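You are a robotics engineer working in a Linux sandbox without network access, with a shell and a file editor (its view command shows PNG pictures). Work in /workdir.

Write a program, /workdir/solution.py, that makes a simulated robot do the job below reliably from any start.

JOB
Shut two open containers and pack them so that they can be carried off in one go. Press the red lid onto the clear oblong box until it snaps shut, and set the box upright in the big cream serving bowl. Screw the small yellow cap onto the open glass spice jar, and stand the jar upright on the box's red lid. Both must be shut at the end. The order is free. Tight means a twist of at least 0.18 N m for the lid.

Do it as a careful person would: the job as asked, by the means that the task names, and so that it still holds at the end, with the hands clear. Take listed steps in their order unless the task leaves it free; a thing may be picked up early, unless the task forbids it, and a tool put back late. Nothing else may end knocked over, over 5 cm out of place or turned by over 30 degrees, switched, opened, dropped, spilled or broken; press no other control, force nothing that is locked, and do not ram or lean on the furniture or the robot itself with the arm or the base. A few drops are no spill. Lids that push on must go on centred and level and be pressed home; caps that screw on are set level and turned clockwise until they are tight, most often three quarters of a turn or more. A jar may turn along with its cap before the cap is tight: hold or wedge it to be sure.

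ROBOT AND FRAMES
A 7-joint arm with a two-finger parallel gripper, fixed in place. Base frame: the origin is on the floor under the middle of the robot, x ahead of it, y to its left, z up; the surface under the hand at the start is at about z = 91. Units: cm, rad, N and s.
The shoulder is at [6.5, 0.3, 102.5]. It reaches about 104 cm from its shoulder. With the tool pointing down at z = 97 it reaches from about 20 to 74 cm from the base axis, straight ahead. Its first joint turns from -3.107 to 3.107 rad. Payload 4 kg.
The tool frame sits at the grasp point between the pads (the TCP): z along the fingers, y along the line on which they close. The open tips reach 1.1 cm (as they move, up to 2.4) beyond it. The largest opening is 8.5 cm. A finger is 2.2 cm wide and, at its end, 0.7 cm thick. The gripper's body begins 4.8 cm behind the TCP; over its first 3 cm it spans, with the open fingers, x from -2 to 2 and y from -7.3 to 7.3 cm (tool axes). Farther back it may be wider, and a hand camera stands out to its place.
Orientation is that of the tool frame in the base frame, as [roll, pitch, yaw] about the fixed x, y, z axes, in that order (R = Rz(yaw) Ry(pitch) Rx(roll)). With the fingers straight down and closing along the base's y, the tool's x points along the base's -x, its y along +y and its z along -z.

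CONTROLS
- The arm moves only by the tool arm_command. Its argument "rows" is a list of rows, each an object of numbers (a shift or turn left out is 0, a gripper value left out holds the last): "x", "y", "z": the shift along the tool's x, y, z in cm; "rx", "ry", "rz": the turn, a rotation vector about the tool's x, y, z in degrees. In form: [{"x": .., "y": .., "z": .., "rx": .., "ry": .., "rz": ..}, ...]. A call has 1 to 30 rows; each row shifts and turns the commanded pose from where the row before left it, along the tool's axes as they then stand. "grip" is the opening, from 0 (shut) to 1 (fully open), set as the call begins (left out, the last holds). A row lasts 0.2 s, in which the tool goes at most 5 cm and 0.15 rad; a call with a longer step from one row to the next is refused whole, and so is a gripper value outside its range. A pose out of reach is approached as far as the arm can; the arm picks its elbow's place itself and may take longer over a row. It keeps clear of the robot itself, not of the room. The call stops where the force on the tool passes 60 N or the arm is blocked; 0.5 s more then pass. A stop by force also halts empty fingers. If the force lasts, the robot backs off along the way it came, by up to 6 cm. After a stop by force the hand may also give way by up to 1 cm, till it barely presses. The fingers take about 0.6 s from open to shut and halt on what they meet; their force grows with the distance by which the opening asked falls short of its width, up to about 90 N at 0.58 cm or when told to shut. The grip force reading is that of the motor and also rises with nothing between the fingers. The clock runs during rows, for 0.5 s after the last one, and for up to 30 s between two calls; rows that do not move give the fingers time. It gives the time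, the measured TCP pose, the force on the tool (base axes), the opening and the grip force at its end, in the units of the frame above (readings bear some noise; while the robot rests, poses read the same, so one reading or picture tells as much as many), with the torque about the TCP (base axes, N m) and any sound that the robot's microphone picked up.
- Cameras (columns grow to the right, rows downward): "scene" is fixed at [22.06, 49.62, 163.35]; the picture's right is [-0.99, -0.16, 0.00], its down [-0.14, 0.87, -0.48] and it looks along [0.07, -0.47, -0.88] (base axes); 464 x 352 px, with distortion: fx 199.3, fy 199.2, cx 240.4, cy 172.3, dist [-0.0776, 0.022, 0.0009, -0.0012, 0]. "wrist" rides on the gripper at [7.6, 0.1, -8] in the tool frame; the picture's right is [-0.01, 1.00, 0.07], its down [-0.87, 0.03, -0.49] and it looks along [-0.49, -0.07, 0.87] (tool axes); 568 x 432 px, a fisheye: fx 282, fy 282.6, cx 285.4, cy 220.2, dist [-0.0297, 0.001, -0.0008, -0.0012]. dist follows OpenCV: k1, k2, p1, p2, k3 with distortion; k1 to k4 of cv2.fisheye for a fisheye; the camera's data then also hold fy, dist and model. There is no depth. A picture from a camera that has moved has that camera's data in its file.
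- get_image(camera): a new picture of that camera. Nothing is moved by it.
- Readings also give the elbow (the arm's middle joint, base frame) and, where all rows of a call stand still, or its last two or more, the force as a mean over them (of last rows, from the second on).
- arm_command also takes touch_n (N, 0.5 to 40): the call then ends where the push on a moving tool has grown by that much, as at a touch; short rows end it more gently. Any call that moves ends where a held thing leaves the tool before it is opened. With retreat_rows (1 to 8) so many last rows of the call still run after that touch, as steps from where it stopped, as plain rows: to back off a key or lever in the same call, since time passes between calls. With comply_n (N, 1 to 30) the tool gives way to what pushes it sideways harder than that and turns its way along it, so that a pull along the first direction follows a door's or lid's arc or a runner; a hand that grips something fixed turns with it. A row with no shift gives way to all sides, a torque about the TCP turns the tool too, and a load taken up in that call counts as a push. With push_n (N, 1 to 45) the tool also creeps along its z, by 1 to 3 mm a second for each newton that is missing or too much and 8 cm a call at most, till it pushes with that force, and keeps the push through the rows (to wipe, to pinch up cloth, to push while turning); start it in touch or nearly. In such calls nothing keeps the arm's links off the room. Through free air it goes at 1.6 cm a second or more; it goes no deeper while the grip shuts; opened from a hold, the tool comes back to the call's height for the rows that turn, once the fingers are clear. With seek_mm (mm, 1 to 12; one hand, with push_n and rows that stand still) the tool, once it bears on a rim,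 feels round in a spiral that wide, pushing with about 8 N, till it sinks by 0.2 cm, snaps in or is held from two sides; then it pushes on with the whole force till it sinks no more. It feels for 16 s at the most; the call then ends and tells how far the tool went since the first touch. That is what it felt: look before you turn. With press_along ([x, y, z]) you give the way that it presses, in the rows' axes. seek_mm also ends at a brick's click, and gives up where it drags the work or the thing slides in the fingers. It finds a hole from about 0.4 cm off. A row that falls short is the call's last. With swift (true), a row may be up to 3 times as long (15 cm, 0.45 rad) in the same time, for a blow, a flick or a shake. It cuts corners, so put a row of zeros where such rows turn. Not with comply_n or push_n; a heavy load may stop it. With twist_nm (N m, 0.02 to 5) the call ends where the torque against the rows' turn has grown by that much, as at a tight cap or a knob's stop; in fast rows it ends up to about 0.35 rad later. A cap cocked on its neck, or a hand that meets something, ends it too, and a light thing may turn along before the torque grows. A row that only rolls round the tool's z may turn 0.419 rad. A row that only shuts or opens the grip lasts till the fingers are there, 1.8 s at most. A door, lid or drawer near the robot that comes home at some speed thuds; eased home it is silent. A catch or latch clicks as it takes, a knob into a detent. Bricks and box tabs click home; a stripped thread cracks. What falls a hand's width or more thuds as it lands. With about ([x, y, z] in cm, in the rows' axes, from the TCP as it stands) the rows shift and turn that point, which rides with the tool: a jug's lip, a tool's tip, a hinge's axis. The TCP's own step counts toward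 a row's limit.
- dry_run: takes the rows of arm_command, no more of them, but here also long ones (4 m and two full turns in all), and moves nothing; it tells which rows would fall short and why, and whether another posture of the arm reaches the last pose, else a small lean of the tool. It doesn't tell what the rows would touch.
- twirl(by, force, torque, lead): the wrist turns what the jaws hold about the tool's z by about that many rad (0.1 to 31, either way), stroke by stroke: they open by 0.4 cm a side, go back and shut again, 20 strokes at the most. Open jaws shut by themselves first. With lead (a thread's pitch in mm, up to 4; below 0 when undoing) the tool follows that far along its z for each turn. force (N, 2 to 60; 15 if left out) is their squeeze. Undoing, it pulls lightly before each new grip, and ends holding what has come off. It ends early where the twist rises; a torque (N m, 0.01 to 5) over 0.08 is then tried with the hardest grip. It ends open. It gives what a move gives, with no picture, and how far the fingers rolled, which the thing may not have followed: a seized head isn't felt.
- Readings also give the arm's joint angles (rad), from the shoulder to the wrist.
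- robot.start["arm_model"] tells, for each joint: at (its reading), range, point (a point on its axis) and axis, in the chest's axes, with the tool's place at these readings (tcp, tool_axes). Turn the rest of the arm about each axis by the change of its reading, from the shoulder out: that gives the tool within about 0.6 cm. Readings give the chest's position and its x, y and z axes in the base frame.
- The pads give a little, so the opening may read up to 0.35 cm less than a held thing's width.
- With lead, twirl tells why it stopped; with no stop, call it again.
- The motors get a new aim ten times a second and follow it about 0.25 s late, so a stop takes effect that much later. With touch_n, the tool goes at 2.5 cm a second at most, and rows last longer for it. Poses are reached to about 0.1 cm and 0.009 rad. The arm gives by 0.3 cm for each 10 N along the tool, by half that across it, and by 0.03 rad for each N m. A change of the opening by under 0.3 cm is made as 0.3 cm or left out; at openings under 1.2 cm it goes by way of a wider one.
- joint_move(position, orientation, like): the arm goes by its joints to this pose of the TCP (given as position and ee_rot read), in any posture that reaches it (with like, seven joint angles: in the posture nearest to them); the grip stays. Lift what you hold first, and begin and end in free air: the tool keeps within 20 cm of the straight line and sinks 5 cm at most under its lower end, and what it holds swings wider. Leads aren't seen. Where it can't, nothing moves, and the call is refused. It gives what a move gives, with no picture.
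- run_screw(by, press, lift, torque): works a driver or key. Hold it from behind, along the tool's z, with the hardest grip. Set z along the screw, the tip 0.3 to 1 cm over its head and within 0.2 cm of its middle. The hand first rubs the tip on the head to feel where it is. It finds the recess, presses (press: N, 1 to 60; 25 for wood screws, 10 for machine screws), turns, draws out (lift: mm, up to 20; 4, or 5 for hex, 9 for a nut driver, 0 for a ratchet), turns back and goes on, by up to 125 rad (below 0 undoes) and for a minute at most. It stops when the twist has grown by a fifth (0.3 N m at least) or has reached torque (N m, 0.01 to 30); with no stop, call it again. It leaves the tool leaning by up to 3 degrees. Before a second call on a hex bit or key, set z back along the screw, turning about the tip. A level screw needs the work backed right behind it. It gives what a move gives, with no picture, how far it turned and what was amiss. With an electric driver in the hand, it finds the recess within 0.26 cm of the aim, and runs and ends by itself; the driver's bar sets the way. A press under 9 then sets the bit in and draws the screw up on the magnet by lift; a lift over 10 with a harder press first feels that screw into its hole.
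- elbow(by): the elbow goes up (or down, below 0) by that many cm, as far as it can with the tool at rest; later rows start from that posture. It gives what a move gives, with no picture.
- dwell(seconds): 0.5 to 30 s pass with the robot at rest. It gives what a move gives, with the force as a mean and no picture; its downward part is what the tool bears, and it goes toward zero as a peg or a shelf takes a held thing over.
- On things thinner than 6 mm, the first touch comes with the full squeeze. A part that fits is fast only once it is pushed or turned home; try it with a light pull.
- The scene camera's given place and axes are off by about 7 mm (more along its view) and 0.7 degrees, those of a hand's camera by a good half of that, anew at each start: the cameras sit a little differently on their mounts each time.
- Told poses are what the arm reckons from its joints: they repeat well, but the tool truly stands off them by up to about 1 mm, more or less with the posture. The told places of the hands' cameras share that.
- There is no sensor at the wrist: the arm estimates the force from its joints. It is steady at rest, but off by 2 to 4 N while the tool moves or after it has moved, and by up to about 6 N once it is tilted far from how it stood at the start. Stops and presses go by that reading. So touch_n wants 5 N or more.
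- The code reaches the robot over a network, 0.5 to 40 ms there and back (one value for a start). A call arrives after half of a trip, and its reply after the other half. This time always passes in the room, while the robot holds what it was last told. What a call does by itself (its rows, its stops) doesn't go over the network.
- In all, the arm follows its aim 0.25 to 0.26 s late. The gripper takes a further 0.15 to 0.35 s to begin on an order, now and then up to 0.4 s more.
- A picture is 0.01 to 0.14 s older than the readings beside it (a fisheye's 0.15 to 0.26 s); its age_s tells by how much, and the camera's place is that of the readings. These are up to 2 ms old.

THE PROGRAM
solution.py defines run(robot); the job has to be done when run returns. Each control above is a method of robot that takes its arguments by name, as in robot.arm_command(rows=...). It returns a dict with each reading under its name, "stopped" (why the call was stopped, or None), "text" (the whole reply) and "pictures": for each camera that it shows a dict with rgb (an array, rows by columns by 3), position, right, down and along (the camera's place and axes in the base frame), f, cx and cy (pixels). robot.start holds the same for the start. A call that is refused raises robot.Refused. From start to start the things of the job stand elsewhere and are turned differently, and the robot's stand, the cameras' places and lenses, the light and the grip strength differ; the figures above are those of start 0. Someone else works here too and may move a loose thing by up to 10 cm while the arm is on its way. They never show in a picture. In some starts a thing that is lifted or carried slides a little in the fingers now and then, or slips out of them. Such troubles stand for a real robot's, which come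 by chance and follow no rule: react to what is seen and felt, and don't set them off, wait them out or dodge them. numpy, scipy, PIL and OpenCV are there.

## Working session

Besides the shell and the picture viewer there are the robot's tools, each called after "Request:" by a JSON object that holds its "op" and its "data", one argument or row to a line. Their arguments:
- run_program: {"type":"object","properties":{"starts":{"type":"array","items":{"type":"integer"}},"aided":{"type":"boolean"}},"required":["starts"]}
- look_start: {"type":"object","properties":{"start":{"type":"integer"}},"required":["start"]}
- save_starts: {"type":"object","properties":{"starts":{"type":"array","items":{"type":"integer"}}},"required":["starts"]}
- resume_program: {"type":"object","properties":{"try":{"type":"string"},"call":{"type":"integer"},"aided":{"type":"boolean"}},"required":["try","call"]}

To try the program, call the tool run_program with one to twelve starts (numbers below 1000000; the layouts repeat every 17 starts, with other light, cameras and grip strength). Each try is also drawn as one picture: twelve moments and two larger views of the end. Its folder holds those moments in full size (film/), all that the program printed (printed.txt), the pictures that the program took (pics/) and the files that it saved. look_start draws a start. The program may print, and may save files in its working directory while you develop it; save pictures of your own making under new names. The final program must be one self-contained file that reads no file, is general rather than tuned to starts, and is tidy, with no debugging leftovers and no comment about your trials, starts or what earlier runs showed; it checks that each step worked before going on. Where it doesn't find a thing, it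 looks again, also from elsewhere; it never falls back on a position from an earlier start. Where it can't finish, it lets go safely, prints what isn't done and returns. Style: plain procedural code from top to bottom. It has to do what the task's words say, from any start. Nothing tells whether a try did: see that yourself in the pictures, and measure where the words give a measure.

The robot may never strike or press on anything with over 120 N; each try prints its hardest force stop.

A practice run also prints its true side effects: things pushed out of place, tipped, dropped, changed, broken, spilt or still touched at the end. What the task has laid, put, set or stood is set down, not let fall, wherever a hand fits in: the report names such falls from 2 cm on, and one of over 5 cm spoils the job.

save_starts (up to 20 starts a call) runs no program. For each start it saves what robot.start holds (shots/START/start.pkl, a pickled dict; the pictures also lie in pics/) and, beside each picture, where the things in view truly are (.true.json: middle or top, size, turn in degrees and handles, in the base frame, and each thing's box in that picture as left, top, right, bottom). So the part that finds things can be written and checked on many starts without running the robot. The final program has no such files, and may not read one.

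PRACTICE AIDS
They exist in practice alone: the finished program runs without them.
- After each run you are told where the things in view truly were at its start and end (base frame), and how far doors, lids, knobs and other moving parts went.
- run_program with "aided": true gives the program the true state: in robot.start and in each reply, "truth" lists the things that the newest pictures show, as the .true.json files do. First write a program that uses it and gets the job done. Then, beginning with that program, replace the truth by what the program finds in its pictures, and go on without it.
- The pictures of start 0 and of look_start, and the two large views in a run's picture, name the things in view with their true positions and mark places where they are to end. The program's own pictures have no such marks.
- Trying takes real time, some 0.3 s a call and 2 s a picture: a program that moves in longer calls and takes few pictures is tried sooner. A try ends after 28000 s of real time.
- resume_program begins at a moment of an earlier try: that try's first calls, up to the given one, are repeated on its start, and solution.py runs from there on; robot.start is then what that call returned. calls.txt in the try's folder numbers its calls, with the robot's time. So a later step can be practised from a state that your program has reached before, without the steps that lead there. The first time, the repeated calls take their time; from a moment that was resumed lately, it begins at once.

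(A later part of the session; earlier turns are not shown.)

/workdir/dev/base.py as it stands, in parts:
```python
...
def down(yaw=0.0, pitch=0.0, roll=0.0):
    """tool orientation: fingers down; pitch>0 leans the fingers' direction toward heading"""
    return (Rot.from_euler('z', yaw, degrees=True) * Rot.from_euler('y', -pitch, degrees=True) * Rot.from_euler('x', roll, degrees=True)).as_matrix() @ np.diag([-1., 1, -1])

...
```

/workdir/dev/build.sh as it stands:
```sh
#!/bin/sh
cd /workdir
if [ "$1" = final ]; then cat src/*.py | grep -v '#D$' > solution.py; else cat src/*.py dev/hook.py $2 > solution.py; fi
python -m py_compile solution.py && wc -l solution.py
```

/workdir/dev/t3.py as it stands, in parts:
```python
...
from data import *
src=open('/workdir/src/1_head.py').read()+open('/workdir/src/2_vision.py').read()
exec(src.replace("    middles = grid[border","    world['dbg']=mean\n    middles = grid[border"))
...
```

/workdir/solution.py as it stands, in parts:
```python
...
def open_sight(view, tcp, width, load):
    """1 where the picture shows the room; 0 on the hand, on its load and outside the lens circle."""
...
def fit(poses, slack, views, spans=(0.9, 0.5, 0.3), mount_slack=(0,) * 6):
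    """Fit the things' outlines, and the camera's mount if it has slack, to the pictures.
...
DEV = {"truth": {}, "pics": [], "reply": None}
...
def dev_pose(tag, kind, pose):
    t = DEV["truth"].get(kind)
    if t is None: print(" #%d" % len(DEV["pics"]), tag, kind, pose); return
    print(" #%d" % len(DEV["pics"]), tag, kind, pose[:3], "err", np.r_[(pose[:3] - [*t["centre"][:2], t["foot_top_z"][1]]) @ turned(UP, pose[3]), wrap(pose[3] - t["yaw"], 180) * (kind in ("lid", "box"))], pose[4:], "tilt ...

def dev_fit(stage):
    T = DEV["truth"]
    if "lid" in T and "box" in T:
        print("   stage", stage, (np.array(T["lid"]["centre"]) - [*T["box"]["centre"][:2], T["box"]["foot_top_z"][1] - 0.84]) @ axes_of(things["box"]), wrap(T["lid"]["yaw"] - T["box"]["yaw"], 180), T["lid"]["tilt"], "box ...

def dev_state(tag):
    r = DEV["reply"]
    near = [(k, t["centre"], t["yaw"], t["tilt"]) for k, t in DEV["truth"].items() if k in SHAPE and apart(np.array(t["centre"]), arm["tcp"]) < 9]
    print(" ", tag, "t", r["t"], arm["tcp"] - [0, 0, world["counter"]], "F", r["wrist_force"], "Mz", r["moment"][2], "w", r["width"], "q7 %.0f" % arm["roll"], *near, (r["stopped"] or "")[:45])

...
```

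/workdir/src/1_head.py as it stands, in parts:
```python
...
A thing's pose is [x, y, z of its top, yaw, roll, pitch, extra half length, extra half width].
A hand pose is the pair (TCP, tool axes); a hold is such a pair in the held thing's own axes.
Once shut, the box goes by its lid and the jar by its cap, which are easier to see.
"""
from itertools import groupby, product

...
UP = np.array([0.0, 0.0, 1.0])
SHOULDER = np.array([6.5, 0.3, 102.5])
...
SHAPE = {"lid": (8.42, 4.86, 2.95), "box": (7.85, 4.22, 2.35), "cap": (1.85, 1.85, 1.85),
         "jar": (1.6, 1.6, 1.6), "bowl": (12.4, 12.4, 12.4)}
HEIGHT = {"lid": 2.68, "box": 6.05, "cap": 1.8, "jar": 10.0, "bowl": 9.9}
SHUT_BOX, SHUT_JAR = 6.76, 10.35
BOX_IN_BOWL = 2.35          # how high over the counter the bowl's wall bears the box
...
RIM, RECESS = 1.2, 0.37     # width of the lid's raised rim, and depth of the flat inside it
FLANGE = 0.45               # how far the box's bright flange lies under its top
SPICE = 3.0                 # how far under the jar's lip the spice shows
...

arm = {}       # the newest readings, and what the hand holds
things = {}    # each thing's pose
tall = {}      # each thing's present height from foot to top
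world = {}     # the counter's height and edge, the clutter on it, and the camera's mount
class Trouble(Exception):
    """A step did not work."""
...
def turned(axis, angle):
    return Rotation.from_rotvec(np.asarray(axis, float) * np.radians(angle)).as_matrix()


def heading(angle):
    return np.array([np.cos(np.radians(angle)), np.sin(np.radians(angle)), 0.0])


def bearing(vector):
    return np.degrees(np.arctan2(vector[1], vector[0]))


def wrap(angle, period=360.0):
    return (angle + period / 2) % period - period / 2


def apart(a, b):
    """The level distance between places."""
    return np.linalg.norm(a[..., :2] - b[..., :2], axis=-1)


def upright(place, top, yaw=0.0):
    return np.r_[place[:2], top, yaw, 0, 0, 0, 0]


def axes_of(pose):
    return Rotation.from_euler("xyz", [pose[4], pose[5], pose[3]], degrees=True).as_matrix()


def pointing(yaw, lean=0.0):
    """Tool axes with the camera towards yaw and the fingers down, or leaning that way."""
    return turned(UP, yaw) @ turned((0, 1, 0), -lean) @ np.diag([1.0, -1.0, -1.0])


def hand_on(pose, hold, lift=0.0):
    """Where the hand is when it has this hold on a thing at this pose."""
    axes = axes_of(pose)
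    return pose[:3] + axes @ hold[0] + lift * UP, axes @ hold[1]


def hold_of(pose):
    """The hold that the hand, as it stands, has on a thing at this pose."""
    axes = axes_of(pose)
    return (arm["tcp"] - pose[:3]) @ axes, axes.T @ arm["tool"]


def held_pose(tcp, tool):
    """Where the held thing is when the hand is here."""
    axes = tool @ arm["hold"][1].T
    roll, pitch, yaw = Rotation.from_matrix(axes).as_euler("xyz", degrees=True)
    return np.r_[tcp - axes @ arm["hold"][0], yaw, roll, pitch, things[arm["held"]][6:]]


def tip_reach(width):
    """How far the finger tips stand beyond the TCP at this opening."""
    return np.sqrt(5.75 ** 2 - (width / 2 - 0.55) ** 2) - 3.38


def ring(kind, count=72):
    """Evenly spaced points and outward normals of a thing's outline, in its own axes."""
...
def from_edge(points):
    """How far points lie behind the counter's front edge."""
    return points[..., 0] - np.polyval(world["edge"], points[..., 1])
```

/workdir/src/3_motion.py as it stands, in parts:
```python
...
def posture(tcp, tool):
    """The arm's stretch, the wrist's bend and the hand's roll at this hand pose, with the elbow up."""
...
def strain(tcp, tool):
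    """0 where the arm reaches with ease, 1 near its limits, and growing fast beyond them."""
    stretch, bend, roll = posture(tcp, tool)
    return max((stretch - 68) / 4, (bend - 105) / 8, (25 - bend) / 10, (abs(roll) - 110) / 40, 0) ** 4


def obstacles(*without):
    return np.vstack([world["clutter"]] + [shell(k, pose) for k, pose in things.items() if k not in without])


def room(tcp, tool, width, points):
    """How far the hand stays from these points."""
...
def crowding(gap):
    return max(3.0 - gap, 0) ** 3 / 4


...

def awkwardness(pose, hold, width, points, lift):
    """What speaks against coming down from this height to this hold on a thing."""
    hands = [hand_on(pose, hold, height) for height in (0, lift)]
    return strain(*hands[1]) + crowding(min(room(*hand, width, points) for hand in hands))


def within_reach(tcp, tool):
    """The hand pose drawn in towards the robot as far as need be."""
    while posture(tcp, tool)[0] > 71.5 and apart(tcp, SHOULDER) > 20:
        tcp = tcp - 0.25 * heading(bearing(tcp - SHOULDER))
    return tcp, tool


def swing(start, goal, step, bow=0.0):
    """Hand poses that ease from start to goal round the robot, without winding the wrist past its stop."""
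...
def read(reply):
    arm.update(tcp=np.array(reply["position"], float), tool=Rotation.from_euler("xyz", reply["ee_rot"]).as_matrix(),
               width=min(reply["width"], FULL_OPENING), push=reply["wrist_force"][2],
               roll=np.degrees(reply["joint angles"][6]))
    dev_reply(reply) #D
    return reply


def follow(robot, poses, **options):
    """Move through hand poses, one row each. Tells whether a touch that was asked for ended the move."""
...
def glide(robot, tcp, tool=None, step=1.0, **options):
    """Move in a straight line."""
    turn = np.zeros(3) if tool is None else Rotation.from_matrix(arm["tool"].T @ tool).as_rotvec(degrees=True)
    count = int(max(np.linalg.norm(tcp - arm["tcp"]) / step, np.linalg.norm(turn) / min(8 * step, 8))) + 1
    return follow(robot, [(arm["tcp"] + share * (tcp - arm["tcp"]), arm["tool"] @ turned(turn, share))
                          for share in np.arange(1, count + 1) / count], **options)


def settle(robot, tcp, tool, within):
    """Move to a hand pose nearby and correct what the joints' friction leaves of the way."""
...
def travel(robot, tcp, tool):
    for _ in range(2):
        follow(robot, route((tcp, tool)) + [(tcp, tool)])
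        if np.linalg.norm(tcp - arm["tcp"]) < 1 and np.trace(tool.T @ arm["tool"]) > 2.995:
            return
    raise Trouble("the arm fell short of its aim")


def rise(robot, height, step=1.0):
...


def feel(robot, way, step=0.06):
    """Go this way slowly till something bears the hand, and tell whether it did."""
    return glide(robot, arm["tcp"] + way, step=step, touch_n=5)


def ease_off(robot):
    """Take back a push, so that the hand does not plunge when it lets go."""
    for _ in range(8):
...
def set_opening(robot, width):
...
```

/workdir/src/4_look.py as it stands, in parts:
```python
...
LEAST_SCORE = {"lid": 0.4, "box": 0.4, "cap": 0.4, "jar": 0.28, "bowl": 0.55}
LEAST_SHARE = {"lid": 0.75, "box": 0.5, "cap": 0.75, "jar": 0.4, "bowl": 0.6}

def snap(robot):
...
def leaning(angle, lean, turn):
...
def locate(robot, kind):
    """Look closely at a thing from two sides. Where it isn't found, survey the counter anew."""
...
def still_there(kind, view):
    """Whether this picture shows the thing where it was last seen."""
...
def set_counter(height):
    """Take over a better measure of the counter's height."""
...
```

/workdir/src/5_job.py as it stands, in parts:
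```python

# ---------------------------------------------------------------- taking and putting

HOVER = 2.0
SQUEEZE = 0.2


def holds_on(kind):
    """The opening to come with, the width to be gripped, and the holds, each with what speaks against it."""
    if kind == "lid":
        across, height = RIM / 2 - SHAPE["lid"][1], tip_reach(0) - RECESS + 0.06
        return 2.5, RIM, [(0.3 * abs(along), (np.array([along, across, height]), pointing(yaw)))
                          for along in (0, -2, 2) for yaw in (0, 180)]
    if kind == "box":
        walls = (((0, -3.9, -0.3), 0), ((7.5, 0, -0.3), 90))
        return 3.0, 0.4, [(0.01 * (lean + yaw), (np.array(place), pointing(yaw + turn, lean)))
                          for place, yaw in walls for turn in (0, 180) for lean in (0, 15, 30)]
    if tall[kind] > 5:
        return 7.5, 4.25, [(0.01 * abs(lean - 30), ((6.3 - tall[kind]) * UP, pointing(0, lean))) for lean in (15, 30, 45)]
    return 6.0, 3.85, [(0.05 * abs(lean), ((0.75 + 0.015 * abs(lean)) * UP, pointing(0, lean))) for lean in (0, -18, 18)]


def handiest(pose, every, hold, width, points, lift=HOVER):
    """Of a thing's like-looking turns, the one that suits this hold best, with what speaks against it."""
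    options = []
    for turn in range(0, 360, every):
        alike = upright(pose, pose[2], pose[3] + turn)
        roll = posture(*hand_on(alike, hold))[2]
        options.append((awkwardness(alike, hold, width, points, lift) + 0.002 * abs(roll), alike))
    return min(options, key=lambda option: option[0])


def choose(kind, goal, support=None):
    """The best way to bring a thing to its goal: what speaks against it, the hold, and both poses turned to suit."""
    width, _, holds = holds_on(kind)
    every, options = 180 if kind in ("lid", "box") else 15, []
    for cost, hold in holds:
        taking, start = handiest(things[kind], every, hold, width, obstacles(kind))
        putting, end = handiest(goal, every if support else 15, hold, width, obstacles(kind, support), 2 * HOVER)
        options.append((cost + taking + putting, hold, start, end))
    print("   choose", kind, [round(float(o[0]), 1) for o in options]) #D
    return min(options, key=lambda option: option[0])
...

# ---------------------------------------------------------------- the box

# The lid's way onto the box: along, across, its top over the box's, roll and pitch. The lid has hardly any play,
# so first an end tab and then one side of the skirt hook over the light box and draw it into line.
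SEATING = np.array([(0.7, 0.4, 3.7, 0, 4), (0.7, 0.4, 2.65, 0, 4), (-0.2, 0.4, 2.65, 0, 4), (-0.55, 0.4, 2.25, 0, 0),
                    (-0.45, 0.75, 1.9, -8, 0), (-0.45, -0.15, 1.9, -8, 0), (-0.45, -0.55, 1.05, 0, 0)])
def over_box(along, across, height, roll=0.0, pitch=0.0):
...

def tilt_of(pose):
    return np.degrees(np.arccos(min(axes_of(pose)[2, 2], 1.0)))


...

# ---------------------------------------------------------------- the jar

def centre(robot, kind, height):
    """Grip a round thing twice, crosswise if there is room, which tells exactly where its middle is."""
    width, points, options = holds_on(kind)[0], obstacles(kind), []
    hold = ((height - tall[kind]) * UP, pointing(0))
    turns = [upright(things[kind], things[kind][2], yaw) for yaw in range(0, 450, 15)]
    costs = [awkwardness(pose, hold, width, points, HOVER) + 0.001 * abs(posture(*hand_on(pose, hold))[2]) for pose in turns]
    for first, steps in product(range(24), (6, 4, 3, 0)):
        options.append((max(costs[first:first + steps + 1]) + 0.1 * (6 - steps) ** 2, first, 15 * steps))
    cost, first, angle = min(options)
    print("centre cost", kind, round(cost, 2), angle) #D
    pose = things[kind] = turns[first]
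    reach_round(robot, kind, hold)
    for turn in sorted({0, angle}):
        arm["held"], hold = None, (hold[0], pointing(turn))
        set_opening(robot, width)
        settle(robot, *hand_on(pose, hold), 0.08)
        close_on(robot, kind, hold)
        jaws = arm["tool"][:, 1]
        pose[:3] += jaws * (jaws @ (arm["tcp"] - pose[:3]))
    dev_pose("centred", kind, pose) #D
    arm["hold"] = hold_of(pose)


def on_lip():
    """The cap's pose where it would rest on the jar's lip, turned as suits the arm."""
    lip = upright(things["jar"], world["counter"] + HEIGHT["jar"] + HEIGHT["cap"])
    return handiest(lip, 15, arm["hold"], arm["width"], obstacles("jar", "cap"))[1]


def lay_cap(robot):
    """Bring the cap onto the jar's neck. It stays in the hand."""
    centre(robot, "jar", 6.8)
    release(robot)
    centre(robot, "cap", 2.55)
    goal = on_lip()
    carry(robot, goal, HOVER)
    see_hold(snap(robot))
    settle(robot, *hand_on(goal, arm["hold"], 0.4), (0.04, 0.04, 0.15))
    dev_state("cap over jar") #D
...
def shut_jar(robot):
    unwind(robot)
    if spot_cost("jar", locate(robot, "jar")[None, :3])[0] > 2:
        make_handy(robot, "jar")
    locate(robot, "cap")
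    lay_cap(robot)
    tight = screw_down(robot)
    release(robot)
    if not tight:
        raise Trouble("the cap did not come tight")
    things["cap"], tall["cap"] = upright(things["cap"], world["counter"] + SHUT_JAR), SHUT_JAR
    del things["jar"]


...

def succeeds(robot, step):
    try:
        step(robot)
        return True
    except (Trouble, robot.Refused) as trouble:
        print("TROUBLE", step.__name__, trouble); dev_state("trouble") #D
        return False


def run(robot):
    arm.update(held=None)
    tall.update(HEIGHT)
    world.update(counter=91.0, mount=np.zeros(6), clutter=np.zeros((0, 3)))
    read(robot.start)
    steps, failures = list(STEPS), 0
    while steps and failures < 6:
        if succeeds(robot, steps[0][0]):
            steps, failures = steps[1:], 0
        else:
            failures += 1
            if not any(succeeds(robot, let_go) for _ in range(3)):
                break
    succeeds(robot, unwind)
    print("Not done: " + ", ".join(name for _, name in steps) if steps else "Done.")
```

```bash
cd /workdir && cp -r src dev/src_042 && python - <<'EOF'
def sub(p, pairs):
    s = open(p).read()
    for a, b in pairs:
        assert s.count(a) == 1, (p, a, s.count(a))
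        s = s.replace(a, b)
    open(p, 'w').write(s)

sub('src/1_head.py', [
('A hand pose is the pair (TCP, tool axes); a hold is such a pair in the held thing\'s own axes.',
 'A hand pose is the pair (TCP, tool axes). A hold is a hand pose in the held thing\'s own axes,\nwith the opening to come with and the width to be gripped.'),
('from itertools import', 'from collections import namedtuple\nfrom itertools import'),
('FLANGE = 0.45 ', 'FLOOR = 0.35                # height of the box\'s floor\nFLANGE = 0.45 '),
('arm = {}  ', 'Hold = namedtuple("Hold", "place axes opening width")\n\narm = {}  '),
('''def pointing(''', '''def pose_from(top, axes):
    roll, pitch, yaw = Rotation.from_matrix(axes).as_euler("xyz", degrees=True)
    return np.r_[top, yaw, roll, pitch, 0, 0]


def tilt_of(pose):
    return np.degrees(np.arccos(min(axes_of(pose)[2, 2], 1.0)))


def pointing('''),
('axes @ hold[0] + lift * UP, axes @ hold[1]', 'axes @ hold.place + lift * UP, axes @ hold.axes'),
('''    return (arm["tcp"] - pose[:3]) @ axes, axes.T @ arm["tool"]''', '''    return arm["hold"]._replace(place=(arm["tcp"] - pose[:3]) @ axes, axes=axes.T @ arm["tool"])'''),
('''    axes = tool @ arm["hold"][1].T
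    roll, pitch, yaw = Rotation.from_matrix(axes).as_euler("xyz", degrees=True)
    return np.r_[tcp - axes @ arm["hold"][0], yaw, roll, pitch, things[arm["held"]][6:]]''',
'''    axes = tool @ arm["hold"].axes.T
    return pose_from(tcp - axes @ arm["hold"].place, axes)'''),
])
sub('src/3_motion.py', [
('def awkwardness(pose, hold, width, points, lift):', 'def awkwardness(pose, hold, points, lift):'),
('min(room(*hand, width, points) for hand in hands)', 'min(room(*hand, hold.opening, points) for hand in hands)'),
('''def feel(robot, way, step=0.06):''', '''def feel(robot, way, step=0.06, force=5):'''),
('step=step, touch_n=5)', 'step=step, touch_n=force)'),
])
sub('src/4_look.py', [
('"cap": 0.75, "jar": 0.4', '"cap": 0.55, "jar": 0.4'),
('''            locate(robot, "jar")
            locate(robot, "box")
''', '''            for kind in ("jar", "box"):
                locate(robot, kind)
'''),
])
open('src/5_job.py', 'w').write('''

# ---------------------------------------------------------------- taking and putting

HOVER = 2.0
SQUEEZE = 0.2
BY_CAP = Hold(0.75 * UP, pointing(0), 6.0, 3.85)


def by_body(height, lean=0.0):
    """A hold on the glass jar, this far under its top."""
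    return Hold(-height * UP, pointing(0, lean), 7.5, 4.25)


def holds_on(kind):
    """The holds by which a thing can be carried, each with what speaks against it."""
    if kind == "lid":
        across, height = RIM / 2 - SHAPE["lid"][1], tip_reach(0) - RECESS + 0.06
        return [(0.3 * abs(along), Hold(np.array([along, across, height]), pointing(yaw), 2.5, RIM))
                for along in (0, -2, 2) for yaw in (0, 180)]
    if kind == "box":
        walls = (((0, -4.1, -0.3), 0), ((7.7, 0, -0.3), 90))
        return [(0.01 * (lean + yaw), Hold(np.array(place), pointing(yaw + turn, lean), 3.0, 0.6))
                for place, yaw in walls for turn in (0, 180) for lean in (0, 15, 30)]
    if tall[kind] > 5:
        return [(0.01 * abs(lean - 30), by_body(tall[kind] - 6.3, lean)) for lean in (15, 30, 45)]
    return [(0.05 * abs(lean), BY_CAP._replace(place=BY_CAP.place + 0.015 * abs(lean) * UP, axes=pointing(0, lean)))
            for lean in (0, -18, 18)]


def handiest(pose, every, hold, points, lift=HOVER):
    """Of a thing's like-looking turns, the one that suits this hold best, with what speaks against it."""
    options = []
    for turn in range(0, 360, every):
        alike = pose_from(pose[:3], axes_of(pose) @ turned(UP, turn))
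        roll = posture(*hand_on(alike, hold))[2]
        options.append((awkwardness(alike, hold, points, lift) + 0.002 * abs(roll), alike))
    return min(options, key=lambda option: option[0])


def choose(kind, goal, support=None):
    """The best hold by which to bring a thing to its goal, and both its poses turned to suit."""
    every, options = 180 if kind in ("lid", "box") else 15, []
    for cost, hold in holds_on(kind):
        taking, start = handiest(things[kind], every, hold, obstacles(kind))
        putting, end = handiest(goal, every if support else 15, hold, obstacles(kind, support), 2 * HOVER)
        options.append((cost + taking + putting, hold, start, end))
    print("   choose", kind, [round(float(o[0]), 1) for o in options]) #D
    return min(options, key=lambda option: option[0])[1:]


def close_on(robot, kind, hold):
    """Grip firmly enough to carry the thing, but not with all force."""
    if kind != "lid":
        set_opening(robot, 0)
        if abs(arm["width"] - hold.width) > 0.35:
            raise Trouble(f"the fingers missed the {kind}")
        hold = hold._replace(width=arm["width"])
        set_opening(robot, hold.width + 0.4)
    set_opening(robot, hold.width - SQUEEZE)
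    arm.update(held=kind, hold=hold, taken_from=things[kind].copy())
    print("   gripped", kind, hold.width, arm["width"], DEV["reply"]["grasp_force"]) #D
    check_hold()


def gripping():
    return arm["width"] > arm["hold"].width - 0.6 * SQUEEZE


def check_hold():
    if not gripping():
        raise Trouble(f"the {arm['held']} slipped out of the fingers")


def fingertip(place, *without):
    """Tool axes, as near to upright as the arm reaches, with which to press on a place."""
    above, options = upright(place, place[2] + tip_reach(0), bearing(arm["tool"][:, 0])), []
    for lean in (0, 6, 12, 20):
        hold = Hold(np.zeros(3), pointing(0, lean), 0.0, 0.0)
        cost, pose = handiest(above, 15, hold, obstacles(*without))
        options.append((cost + 0.1 * lean, hand_on(pose, hold)[1]))
    return min(options, key=lambda option: option[0])[1]


def touch_top(robot, kind, tool=None):
    """Touch the middle of the lid or the cap with shut fingers, and tell its height over the counter."""
    pose, normal = things[kind], axes_of(things[kind])[:, 2]
    tool = fingertip(pose, kind, "box") if tool is None else tool
    tcp = pose[:3] - tip_reach(0) * tool[:, 2] + (1.1 * abs(normal @ tool[:, 0]) - RECESS * (kind == "lid")) * normal
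    set_opening(robot, 0)
    travel(robot, tcp + (HOVER + RECESS) * normal, tool)
    if kind == "lid" and not still_there(kind, snap(robot)):
        raise Trouble("the lid has moved")
    settle(robot, tcp + 1.2 * normal, tool, 0.15)
    if not feel(robot, -2.6 * normal):
        raise Trouble(f"the {kind} was not felt")
    pose[:3] += normal * (normal @ (arm["tcp"] - tcp))
    dev_state("touch %s %.2f" % (kind, pose[2] - world["counter"])) #D
    return pose[2] - world["counter"]


def pinch_rim(robot, hold):
    """Take the lid by its raised rim. The rim is so low that its height is felt first."""
    touch_top(robot, "lid", hand_on(things["lid"], hold)[1])
    tcp, tool = hand_on(things["lid"], hold)
    glide(robot, arm["tcp"] - 1.2 * tool[:, 2])
    set_opening(robot, hold.opening)
    settle(robot, tcp - tool[:, 2], tool, 0.1)
    settle(robot, tcp, tool, (0.12, 0.12, 0.03))
    close_on(robot, "lid", hold)


def clear_of(hold):
    """How far the hand has to be drawn back for its fingers to be clear of the thing."""
    return (tip_reach(0) - hold.place[2] + 1.0) / -hold.axes[2, 2]


def reach_round(robot, kind, hold):
    """Come down on a thing with open fingers."""
    set_opening(robot, hold.opening)
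    tcp, tool = hand_on(things[kind], hold)
    travel(robot, tcp - clear_of(hold) * tool[:, 2], tool)
    if not still_there(kind, snap(robot)):
        raise Trouble(f"the {kind} has moved")
    if glide(robot, tcp, tool, 0.45, touch_n=10):
        raise Trouble(f"the hand met something on its way to the {kind}")
    settle(robot, tcp, tool, 0.1)


def release(robot):
    """Open the fingers and draw them back."""
    ease_off(robot)
    pose = held_pose(arm["tcp"], arm["tool"])
    things[arm["held"]], arm["held"] = upright(pose, pose[2], pose[3]), None
    set_opening(robot, arm["hold"].opening)
    glide(robot, *within_reach(arm["tcp"] - clear_of(arm["hold"]) * arm["tool"][:, 2], arm["tool"]))
    dev_state("released") #D


def see_hold(view):
    """Measure how the lid or the cap has slid and swung in the fingers."""
    kind, hold = arm["held"], arm["hold"]
    view = dict(view, open=open_sight(view, arm["tcp"], arm["width"], None))
    pose = held_pose(arm["tcp"], arm["tool"])
    slack = (1, 1, 0.3, 1, 3, 3, 0, 0) if kind == "lid" else (0.2, 0.2, 1, 0, 1, 1, 0, 0)
    found, _, share = fit({kind: pose}, {kind: slack}, [view], (1.5, 0.9, 0.5, 0.3))
    dev_pose("in hand share %.2f" % share[kind], kind, found[kind]); dev_pose("   expected", kind, pose) #D
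    if share[kind] < 0.5:
        raise Trouble(f"the {kind} does not sit right in the fingers")
    found[kind][3] = pose[3]
    seen = hold_of(found[kind])
    if kind == "lid":
        arm["hold"] = seen._replace(place=np.r_[seen.place[0], hold.place[1:]])
    else:
        arm["hold"] = hold._replace(place=np.r_[hold.place[:2], seen.place[2]])


def carry(robot, pose, lift=0.0):
    if np.linalg.norm(arm["tcp"] - hand_on(arm["taken_from"], arm["hold"])[0]) < 0.5:
        rise(robot, 0.8, 0.4)
    travel(robot, *hand_on(pose, arm["hold"], lift))
    check_hold()


def carry_over(robot, kind, pose_over):
    """Carry the held thing to its pose over another, following that one if it has been moved meanwhile."""
    for _ in range(3):
        carry(robot, pose_over())
        view = snap(robot)
        if still_there(kind, view):
            return view
        yaw = things[kind][3]
        pose = locate(robot, kind)
        things[kind] = upright(pose, pose[2], yaw + wrap(pose[3] - yaw, 180))
    raise Trouble(f"the {kind} keeps moving")


def lower(robot, goal):
    """Lower the held thing over its goal till it stands."""
    tcp, tool = hand_on(goal, arm["hold"])
    settle(robot, *within_reach(np.r_[tcp[:2], arm["tcp"][2]], tool), 0.1)
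    if not feel(robot, tcp - 1.2 * UP - arm["tcp"], 0.15, 10):
        raise Trouble(f"nothing bears the {arm['held']}")
    dev_state("down") #D
    check_hold()


def put_down(robot, goal):
    carry(robot, goal, HOVER)
    lower(robot, goal)
    release(robot)


def let_go(robot):
    """After trouble, put back what is still held, or note where it fell, and draw the hand clear."""
    read(robot.dwell(seconds=1))
    ease_off(robot)
    kind = arm["held"]
    if kind and gripping():
        rise(robot, HOVER, 0.4)
        put_down(robot, handiest(handy_place(kind, arm["taken_from"]), 15, arm["hold"], obstacles(kind))[1])
        return
    if kind:
        pose = held_pose(arm["tcp"], arm["tool"])
        things[kind], arm["held"] = upright(pose, world["counter"] + tall[kind], pose[3]), None
    set_opening(robot, arm["width"] + 1.5)
    glide(robot, *within_reach(arm["tcp"] - 3 * arm["tool"][:, 2], arm["tool"]), 0.5)


def spot_cost(kind, places):
    """What speaks against working on a thing at these places: reach, the counter's edge and things nearby."""
    points = obstacles(kind)
    needed = SHAPE[kind][0] + np.where(points[:, 2] > world["counter"] + tall[kind] + 1, 10, 6)
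    lack = np.array([(needed - apart(points, place)).max() for place in places])
    return np.maximum([lack, apart(places, SHOULDER) - 56, SHAPE[kind][0] + 5 - from_edge(places)], 0).sum(0)


def handy_place(kind, near):
    """The thing's pose at the nearest place with room to work on it."""
    places = world["bare"][::3]
    place = places[np.argmin(spot_cost(kind, places) + 0.1 * apart(places, near))]
    return upright(place, world["counter"] + tall[kind], near[3])


def make_handy(robot, kind):
    hold, things[kind], goal = choose(kind, handy_place(kind, things[kind]))
    reach_round(robot, kind, hold)
    close_on(robot, kind, hold)
    put_down(robot, goal)
    locate(robot, kind)


def feel_counter(robot):
    """Learn the counter's exact height by touching the lid that stands on it."""
    locate(robot, "lid")
    height = touch_top(robot, "lid")
    rise(robot, HOVER)
    if abs(height - HEIGHT["lid"]) > 0.8:
        raise Trouble("the lid is not as high as it looks")
    set_counter(things["lid"][2] - HEIGHT["lid"])
''')
open('src/6_jar.py', 'w').write('''

# ---------------------------------------------------------------- the jar

TIGHT = 0.18


def centre(robot, kind, hold):
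    """Grip a round thing twice, crosswise if there is room, which tells exactly where its middle is."""
    points, options = obstacles(kind), []
    turns = [upright(things[kind], things[kind][2], yaw) for yaw in range(0, 450, 15)]
    costs = [awkwardness(pose, hold, points, HOVER) + 0.001 * abs(posture(*hand_on(pose, hold))[2]) for pose in turns]
    for first, steps in product(range(24), (6, 4, 3, 0)):
        options.append((max(costs[first:first + steps + 1]) + 0.1 * (6 - steps) ** 2, first, 15 * steps))
    cost, first, angle = min(options)
    print("centre cost", kind, round(cost, 2), angle) #D
    pose = things[kind] = turns[first]
    reach_round(robot, kind, hold)
    for turn in sorted({0, angle}):
        arm["held"], hold = None, hold._replace(axes=pointing(turn))
        set_opening(robot, hold.opening)
        settle(robot, *hand_on(pose, hold), 0.08)
        close_on(robot, kind, hold)
        jaws = arm["tool"][:, 1]
        pose[:3] += jaws * (jaws @ (arm["tcp"] - pose[:3]))
    dev_pose("centred", kind, pose) #D
    arm["hold"] = hold_of(pose)


def lay_cap(robot):
    """Set the cap level onto the jar's neck."""
    if spot_cost("jar", locate(robot, "jar")[None, :3])[0] > 2:
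        make_handy(robot, "jar")
    locate(robot, "cap")
    centre(robot, "jar", by_body(3.2))
    release(robot)
    centre(robot, "cap", BY_CAP)
    on_lip = upright(things["jar"], world["counter"] + HEIGHT["jar"] + HEIGHT["cap"])
    on_lip = handiest(on_lip, 15, arm["hold"], obstacles("jar", "cap"))[1]
    carry(robot, on_lip, HOVER)
    see_hold(snap(robot))
    settle(robot, *hand_on(on_lip, arm["hold"], 0.4), (0.04, 0.04, 0.15))
    if not feel(robot, -2.4 * UP):
        raise Trouble("the jar is not under the cap")
    dev_state("cap touch") #D
    if held_pose(arm["tcp"], arm["tool"])[2] > on_lip[2] - 0.6:
        read(robot.arm_command(rows=[{}] * 2, push_n=10, seek_mm=4))
        dev_state("CHECK seek") #D
    check_hold()
    if held_pose(arm["tcp"], arm["tool"])[2] > on_lip[2] - 0.6:
        raise Trouble("the cap does not go onto the neck")
    release(robot)
    tall["cap"] = SHUT_JAR
    del things["jar"]


def free_sweep():
    """The yaws, from first to last, through which the hand can turn the cap clockwise where it is."""
    tcp, points = hand_on(things["cap"], BY_CAP)[0], obstacles("cap")
    yaws = bearing(tcp - SHOULDER) + np.arange(110, -111, -10)
    free = [room(tcp, pointing(yaw), BY_CAP.opening, points) > 2 for yaw in yaws]
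    runs = [[yaw for yaw, _ in run] for clear, run in groupby(zip(yaws, free), lambda pair: pair[1]) if clear]
    return max(runs, key=len, default=[])


def find_cap_on_jar(robot):
    """Find the capped jar, bring it to where the cap can be turned, and feel how high its top is."""
    if apart(locate(robot, "cap"), SHOULDER) > 62 or len(free_sweep()) < 7:
        make_handy(robot, "cap")
    height = touch_top(robot, "cap")
    rise(robot, 1.2)
    return height


def screw_down(robot):
    """Run the cap down its thread, pressing the jar on the counter so that it stands still."""
    loose, yaws = find_cap_on_jar(robot), free_sweep()
    if len(yaws) < 4:
        raise Trouble("there is no room to turn the cap")
    things["cap"][3] = yaws[0]
    reach_round(robot, "cap", BY_CAP)
    for stroke in range(int(np.ceil(400 / (yaws[0] - yaws[-1])))):
        tcp, arm["held"] = arm["tcp"], None
        set_opening(robot, BY_CAP.opening)
        follow(robot, swing((tcp, arm["tool"]), (tcp, pointing(yaws[0])), 2))
        settle(robot, tcp, pointing(yaws[0]), 0.07)
        close_on(robot, "cap", BY_CAP)
        set_opening(robot, 0)
        read(robot.arm_command(rows=[{"rz": 10.0}] * (len(yaws) - 1), push_n=30 if stroke else 18, twist_nm=0.5))
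        dev_state("stroke") #D
        ease_off(robot)
    release(robot)
    if touch_top(robot, "cap") > max(SHUT_JAR + 0.12, loose - 0.15):
        raise Trouble("the cap has not run down its thread")
    rise(robot, HOVER)


def wedging(yaw, flip):
    """The hand's way for tightening. The jar leans along the box, so that it rolls on its foot
    against the side wall and jams there, while the pressure keeps the box from turning."""
    start = things["box"][:3] + (FLOOR + SHUT_JAR - HEIGHT["box"] + 0.8) * UP + BY_CAP.place + heading(yaw)
    return [(start + across * heading(yaw - 90), leaning(yaw, 6, flip + turn))
            for across, turn in zip(np.interp(range(13), (0, 4, 12), (0, 1.8, 2.6)), range(60, -61, -10))]


def twists_along(robot, way):
    """Take the steps of this way from where the hand is aimed, and read the twist on the cap after each."""
    twists = []
    for (tcp, tool), (next_tcp, _) in zip(way, way[1:]):
        x, y, z = ((next_tcp - tcp) @ tool / 2).tolist()
        reply = read(robot.arm_command(rows=[{"x": x, "y": y, "z": z, "rz": 5.0}] * 2))
        twists.append(-arm["tool"][:, 2] @ reply["moment"])
        if reply["stopped"] or np.linalg.norm(reply["wrist_force"]) > 57:
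            break
    print("   twists", np.array(twists), reply["wrist_force"]) #D
    return twists


def wedge_and_twist(robot, way, push):
    """One tightening stroke. Tells the twist that it reached, beyond what is read in free air."""
    glide(robot, *way[0], 0.5)
    idle = np.mean(twists_along(robot, way[:1] * 7))
    glide(robot, *way[0], 0.5)
    read(robot.arm_command(rows=[{}] * 10, push_n=min(push, 45), press_along=(-UP @ arm["tool"]).tolist()))
    for _ in range(3):
        read(robot.arm_command(rows=[{"z": float(np.clip(0.02 * (push - arm["push"]), 0, 0.15))}] * 2))
    twists = twists_along(robot, way)
    dev_state("wedged") #D
    check_hold()
    ease_off(robot)
    rise(robot, 0.6)
    return np.mean(twists[-7:]) - idle


def tighten(robot):
    """Glass slides too easily on the counter, so the jar is wedged in the open box for the last twist."""
    find_box(robot)
    find_cap_on_jar(robot)
    things["cap"] = handiest(things["cap"], 15, BY_CAP, obstacles("cap"))[1]
    reach_round(robot, "cap", BY_CAP)
    close_on(robot, "cap", BY_CAP)
    home, top = things["cap"], world["counter"] + FLOOR + SHUT_JAR
    facing_out = bearing(things["box"][:3] - SHOULDER)
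    carry_over(robot, "box", lambda: upright(things["box"], top + HEIGHT["box"] + 1.2, facing_out))
    lower(robot, upright(things["box"], top, facing_out))
    set_opening(robot, 0)
    points, slid = obstacles("cap", "box"), held_pose(arm["tcp"], arm["tool"])[2] - top
    ways = [wedging(things["box"][3] + turn, flip) for turn in (0, 180) for flip in (0, 180)]
    way = min(ways, key=lambda way: sum(strain(*hand) + crowding(room(*hand, BY_CAP.width, points)) for hand in way))
    way = [(tcp + slid * UP, tool) for tcp, tool in way]
    rise(robot, 0.8)
    follow(robot, swing((arm["tcp"], arm["tool"]), way[0], 1))
    for push in (45, 53, 53):
        world["twist"] = max(world["twist"], wedge_and_twist(robot, way, push))
        print("CHECK twist %.2f" % world["twist"]) #D
        if world["twist"] > 1.6 * TIGHT:
            break
    standing = upright(things["box"], top, held_pose(arm["tcp"], arm["tool"])[3])
    lower(robot, standing)
    close_on(robot, "cap", BY_CAP)
    rise(robot, HEIGHT["box"] + 1.2)
    put_down(robot, handiest(handy_place("cap", home), 15, BY_CAP, obstacles("cap"))[1])
    locate(robot, "cap")
''')
old = open('dev/src_042/5_job.py').read()
box = old[old.index('\n\n# ---------------------------------------------------------------- the box'):old.index('def tilt_of')]
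open('src/7_box.py', 'w').write(box + '''def find_box(robot):
    if apart(locate(robot, "box"), SHOULDER) > 61:
        make_handy(robot, "box")


def lay_lid(robot):
    hold, things["lid"], goal = choose("lid", over_box(0, 0, 1), "box")
    things["box"][3] = goal[3]
    pinch_rim(robot, hold)
    for _ in range(3):
        see_hold(carry_over(robot, "box", beside_box))
        side = -np.sign(axes_of(things["box"])[:, 1] @ (things["box"][:3] - SHOULDER))
        stages = SEATING * (1, side, 1, side, 1)
        settle(robot, *hand_on(over_box(*stages[0]), arm["hold"]), 0.08)
        path = np.vstack([np.linspace(a, b, 6)[1:] for a, b in zip(stages, stages[1:])])
        caught = follow(robot, [hand_on(over_box(*stage), arm["hold"]) for stage in path], touch_n=12)
        dev_fit(caught) #D
        check_hold()
        if not caught:
            release(robot)
            things["box"][:2], things["lid"][2] = things["lid"][:2], world["counter"] + SHUT_BOX
            return
        rise(robot, over_box(*stages[0])[2] - held_pose(arm["tcp"], arm["tool"])[2], 0.4)
    raise Trouble("the lid does not go onto the box")


def lid_lies_right(robot):
    """Whether the lid lies level with its skirt down round the box. The fingers stay on it if it does."""
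    if abs(things["lid"][2] - world["counter"] - SHUT_BOX) > 1 or tilt_of(things["lid"]) > 2:
        return False
    if abs(touch_top(robot, "lid") - SHUT_BOX) < 0.38:
        return True
    rise(robot, HOVER)
    return False


def shut_box(robot):
    if apart(locate(robot, "lid"), things["box"]) > 12:
        find_box(robot)
    if not lid_lies_right(robot):
        lay_lid(robot)
        if not lid_lies_right(robot):
            raise Trouble("the lid lies askew on the box")
    for force in (25, 45, 45):
        reply = read(robot.arm_command(rows=[{}] * 8, push_n=force, press_along=(-UP @ arm["tool"]).tolist()))
        dev_state("pressed") #D
        if "snap" in str(reply.get("heard")):
            break
    else:
        raise Trouble("the lid did not snap shut")
    tall["lid"], things["lid"][2] = SHUT_BOX, world["counter"] + SHUT_BOX
    del things["box"]
    ease_off(robot)
    rise(robot, HOVER)
''')
open('src/9_run.py', 'w').write('''

# ---------------------------------------------------------------- packing

def level_box(robot, top):
    """The box swivels in the round bowl: press the high side of its rim down."""
    points, normals = ring("lid")
    axes = axes_of(things["lid"])
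    spokes = (points - RIM / 2 * normals) @ axes.T
    place = things["lid"][:3] + spokes[np.argmax(spokes[:, 2] / np.linalg.norm(spokes, axis=1))]
    tool = fingertip(place, "lid")
    set_opening(robot, 0)
    travel(robot, place - tip_reach(0) * tool[:, 2] + HOVER * UP, tool)
    feel(robot, (top - place[2] - HOVER) * UP, 0.15, 15)
    rise(robot, HOVER)


def stow_box(robot):
    top = world["counter"] + BOX_IN_BOWL + SHUT_BOX
    if apart(locate(robot, "bowl"), locate(robot, "lid")) > 2.5:
        hold, things["lid"], goal = choose("lid", upright(things["bowl"], top))
        pinch_rim(robot, hold)
        see_hold(carry_over(robot, "bowl", lambda: upright(things["bowl"], top + 3.0, goal[3])))
        settle(robot, *hand_on(upright(things["bowl"], top + 1.7, goal[3]), arm["hold"]), 0.1)
        feel(robot, -1.5 * UP, 0.15, 10)
        dev_state("down") #D
        release(robot)
        locate(robot, "lid")
    for _ in range(3):
        if tilt_of(things["lid"]) > 3:
            print("CHECK level", tilt_of(things["lid"])) #D
            level_box(robot, top)
            locate(robot, "lid")
    if abs(things["lid"][2] - top) > 1 or tilt_of(things["lid"]) > 7:
        raise Trouble("the box does not stand upright in the bowl")


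def stow_jar(robot):
    top = things["lid"][2] - RECESS + SHUT_JAR
    if apart(locate(robot, "cap"), things["lid"]) > 2:
        hold, things["cap"], goal = choose("cap", upright(things["lid"], top), "lid")
        reach_round(robot, "cap", hold)
        close_on(robot, "cap", hold)
        carry_over(robot, "lid", lambda: upright(things["lid"], top + 3.0, goal[3]))
        lower(robot, upright(things["lid"], top, goal[3]))
        release(robot)
        if apart(locate(robot, "cap"), things["lid"]) > 2:
            raise Trouble("the jar does not stand on the lid")


STEPS = ((take_stock, "find the things"), (feel_counter, "feel the counter's height"),
         (lay_cap, "set the cap on the jar"), (screw_down, "screw the cap down"), (tighten, "tighten the cap"),
         (shut_box, "shut the box"), (stow_box, "set the box in the bowl"), (stow_jar, "stand the jar on the box"))


''' + old[old.index('def succeeds'):].replace('clutter=np.zeros((0, 3)))', 'clutter=np.zeros((0, 3)), twist=0.0)').replace('''    print("Not done: " + ", ".join(name for _, name in steps) if steps else "Done.")''', '''    undone = [name for step, name in STEPS if (step, name) in steps or step is tighten and world["twist"] < TIGHT]
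    print("Not done: " + ", ".join(undone) if undone else "Done.")''').rstrip() + "\n")
EOF
dev/build.sh dev && python -m pyflakes solution.py 2>/dev/null | head
```

```text
1381 solution.py
```

Request:
{"op": "run_program", "data": {
  "starts": [0,2,3],
  "aided": true
}}

```text
start 0: the program crashed; ended at 1005 s after 491 calls; force stops 0; side effects: none; picture: runs/043_start0/film.png
truly, at the start (base frame, cm): food box middle [70.9, 6.1, 94.0], turned -81.0 degrees; serving bowl top [57.6, -26.8, 91.8], turned 74.0 degrees; cumin jar middle [50.4, 13.0, 96.0], turned -9.0 degrees; lid middle [49.5, 41.2, 92.8], turned -108.0 degrees; lid middle [47.0, -0.4, 91.9], turned -37.0 degrees; serving bowl middle [57.6, -26.8, 96.0], turned 74.0 degrees; pepper mill head middle [64.9, 25.2, 105.3], turned to 0.0 degrees (shut 0.0, open 360.0); salt shaker middle [68.6, 18.7, 95.4], turned -56.0 degrees; pepper mill middle [64.9, 25.2, 96.9], turned -47.0 degrees
truly, at the end (base frame, cm): food box middle [63.7, 7.0, 94.0], turned -94.0 degrees; cumin jar middle [51.8, 4.2, 96.0], turned 19.0 degrees; lid middle [47.6, 41.9, 92.8], turned -108.0 degrees; pepper mill head middle [64.9, 25.2, 105.3], turned to 0.0 degrees (shut 0.0, open 360.0); lid middle [51.8, 4.2, 100.4], turned 66.0 degrees; pepper mill middle [64.9, 25.2, 96.9], turned -47.0 degrees; salt shaker middle [68.6, 18.7, 95.4], turned -56.0 degrees
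truly, parts that move: pepper mill head turns from 0 (shut) to 360 (open) degrees: 0 at the start, 0 to 0 on the way, 0 at the end; kitchen scale tare button slides from 0 (shut) to 2 (open) mm: -0 at the start, -0 to -0 on the way, -0 at the end; citrus press lever turns from 143 (shut) to 0 (open) degrees: -0 at the start, -0 to -0 on the way, -0 at the end
Traceback (most recent call last):
  File "solution.py", line 1381, in run
    finally: dev_end()
             ~~~~~~~^^
  File "solution.py", line 1371, in dev_end
    pickle.dump(DEV["pics"], open("views.pkl", "wb"))
    ~~~~~~~~~~~^^^^^^^^^^^^^^^^^^^^^^^^^^^^^^^^^^^^^^
_pickle.PicklingError: Can't pickle <class '<run_path>.Hold'>: import of module '<run_path>' failed

start 2: the program crashed; ended at 634 s after 311 calls; force stops 0; side effects: none; picture: runs/043_start2/film.png
truly, at the start (base frame, cm): food box middle [53.2, 7.3, 94.3], turned -89.0 degrees; serving bowl top [53.5, -27.3, 92.1], turned -95.0 degrees; cumin jar middle [66.1, -6.3, 96.3], turned -65.0 degrees; lid middle [48.4, 34.8, 93.1], turned -120.0 degrees; serving bowl middle [53.5, -27.3, 96.3], turned -95.0 degrees; lid middle [42.2, -2.1, 92.2], turned -57.0 degrees
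truly, at the end (base frame, cm): food box middle [53.4, -27.3, 96.7], turned 151.0 degrees; serving bowl top [53.5, -27.3, 92.1], turned -95.0 degrees; cumin jar middle [53.5, -27.4, 105.1], turned 96.0 degrees; lid middle [53.4, -27.3, 99.6], turned -29.0 degrees; lid middle [53.6, -27.4, 109.5], turned -167.0 degrees; serving bowl middle [53.5, -27.3, 96.3], turned -95.0 degrees; pepper mill head middle [61.0, 18.7, 105.6], turned to 0.0 degrees (shut 0.0, open 360.0)
truly, parts that move: pepper mill head turns from 0 (shut) to 360 (open) degrees: 0 at the start, 0 to 0 on the way, 0 at the end; citrus press lever turns from 143 (shut) to 0 (open) degrees: -0 at the start, -0 to -0 on the way, -0 at the end
Traceback (most recent call last):
  File "solution.py", line 1381, in run
    finally: dev_end()
             ~~~~~~~^^
  File "solution.py", line 1371, in dev_end
    pickle.dump(DEV["pics"], open("views.pkl", "wb"))
    ~~~~~~~~~~~^^^^^^^^^^^^^^^^^^^^^^^^^^^^^^^^^^^^^^
_pickle.PicklingError: Can't pickle <class '<run_path>.Hold'>: import of module '<run_path>' failed

start 3: the program crashed; ended at 858 s after 460 calls; force stops 0; side effects: none; picture: runs/043_start3/film.png
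truly, at the start (base frame, cm): food box middle [49.3, 12.6, 94.7], turned 85.0 degrees; serving bowl top [54.2, -21.2, 92.5], turned 88.0 degrees; cumin jar middle [70.7, 9.2, 96.7], turned 56.0 degrees; lid middle [49.5, 34.3, 93.5], turned -120.0 degrees; lid middle [49.8, -3.1, 92.6], turned -42.0 degrees; pepper mill head middle [64.7, 22.6, 106.0], turned to 0.0 degrees (shut 0.0, open 360.0); pepper mill middle [64.7, 22.6, 97.6], turned -32.0 degrees; serving bowl middle [54.2, -21.2, 96.7], turned 88.0 degrees; salt shaker middle [72.7, 17.5, 96.1], turned -38.0 degrees
truly, at the end (base frame, cm): food box middle [48.6, 12.1, 94.7], turned 116.0 degrees; serving bowl top [54.2, -21.2, 92.5], turned 88.0 degrees; cumin jar middle [62.4, 5.9, 96.7], turned -158.0 degrees; lid middle [48.6, 12.1, 97.6], turned -64.0 degrees; lid middle [62.4, 5.9, 101.1], turned -106.0 degrees; pepper mill head middle [64.7, 22.6, 106.0], turned to 0.0 degrees (shut 0.0, open 360.0); pepper mill middle [64.7, 22.6, 97.6], turned -32.0 degrees; salt shaker middle [72.7, 17.5, 96.1], turned -38.0 degrees; serving bowl middle [54.2, -21.2, 96.7], turned 88.0 degrees
truly, parts that move: pepper mill head turns from 0 (shut) to 360 (open) degrees: 0 at the start, 0 to 0 on the way, 0 at the end; kitchen scale tare button slides from 0 (shut) to 2 (open) mm: -0 at the start, -0 to -0 on the way, -0 at the end; citrus press lever turns from 143 (shut) to 0 (open) degrees: -0 at the start, -0 to -0 on the way, -0 at the end
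Traceback (most recent call last):
  File "solution.py", line 1381, in run
    finally: dev_end()
             ~~~~~~~^^
  File "solution.py", line 1371, in dev_end
    pickle.dump(DEV["pics"], open("views.pkl", "wb"))
    ~~~~~~~~~~~^^^^^^^^^^^^^^^^^^^^^^^^^^^^^^^^^^^^^^
_pickle.PicklingError: Can't pickle <class '<run_path>.Hold'>: import of module '<run_path>' failed
```

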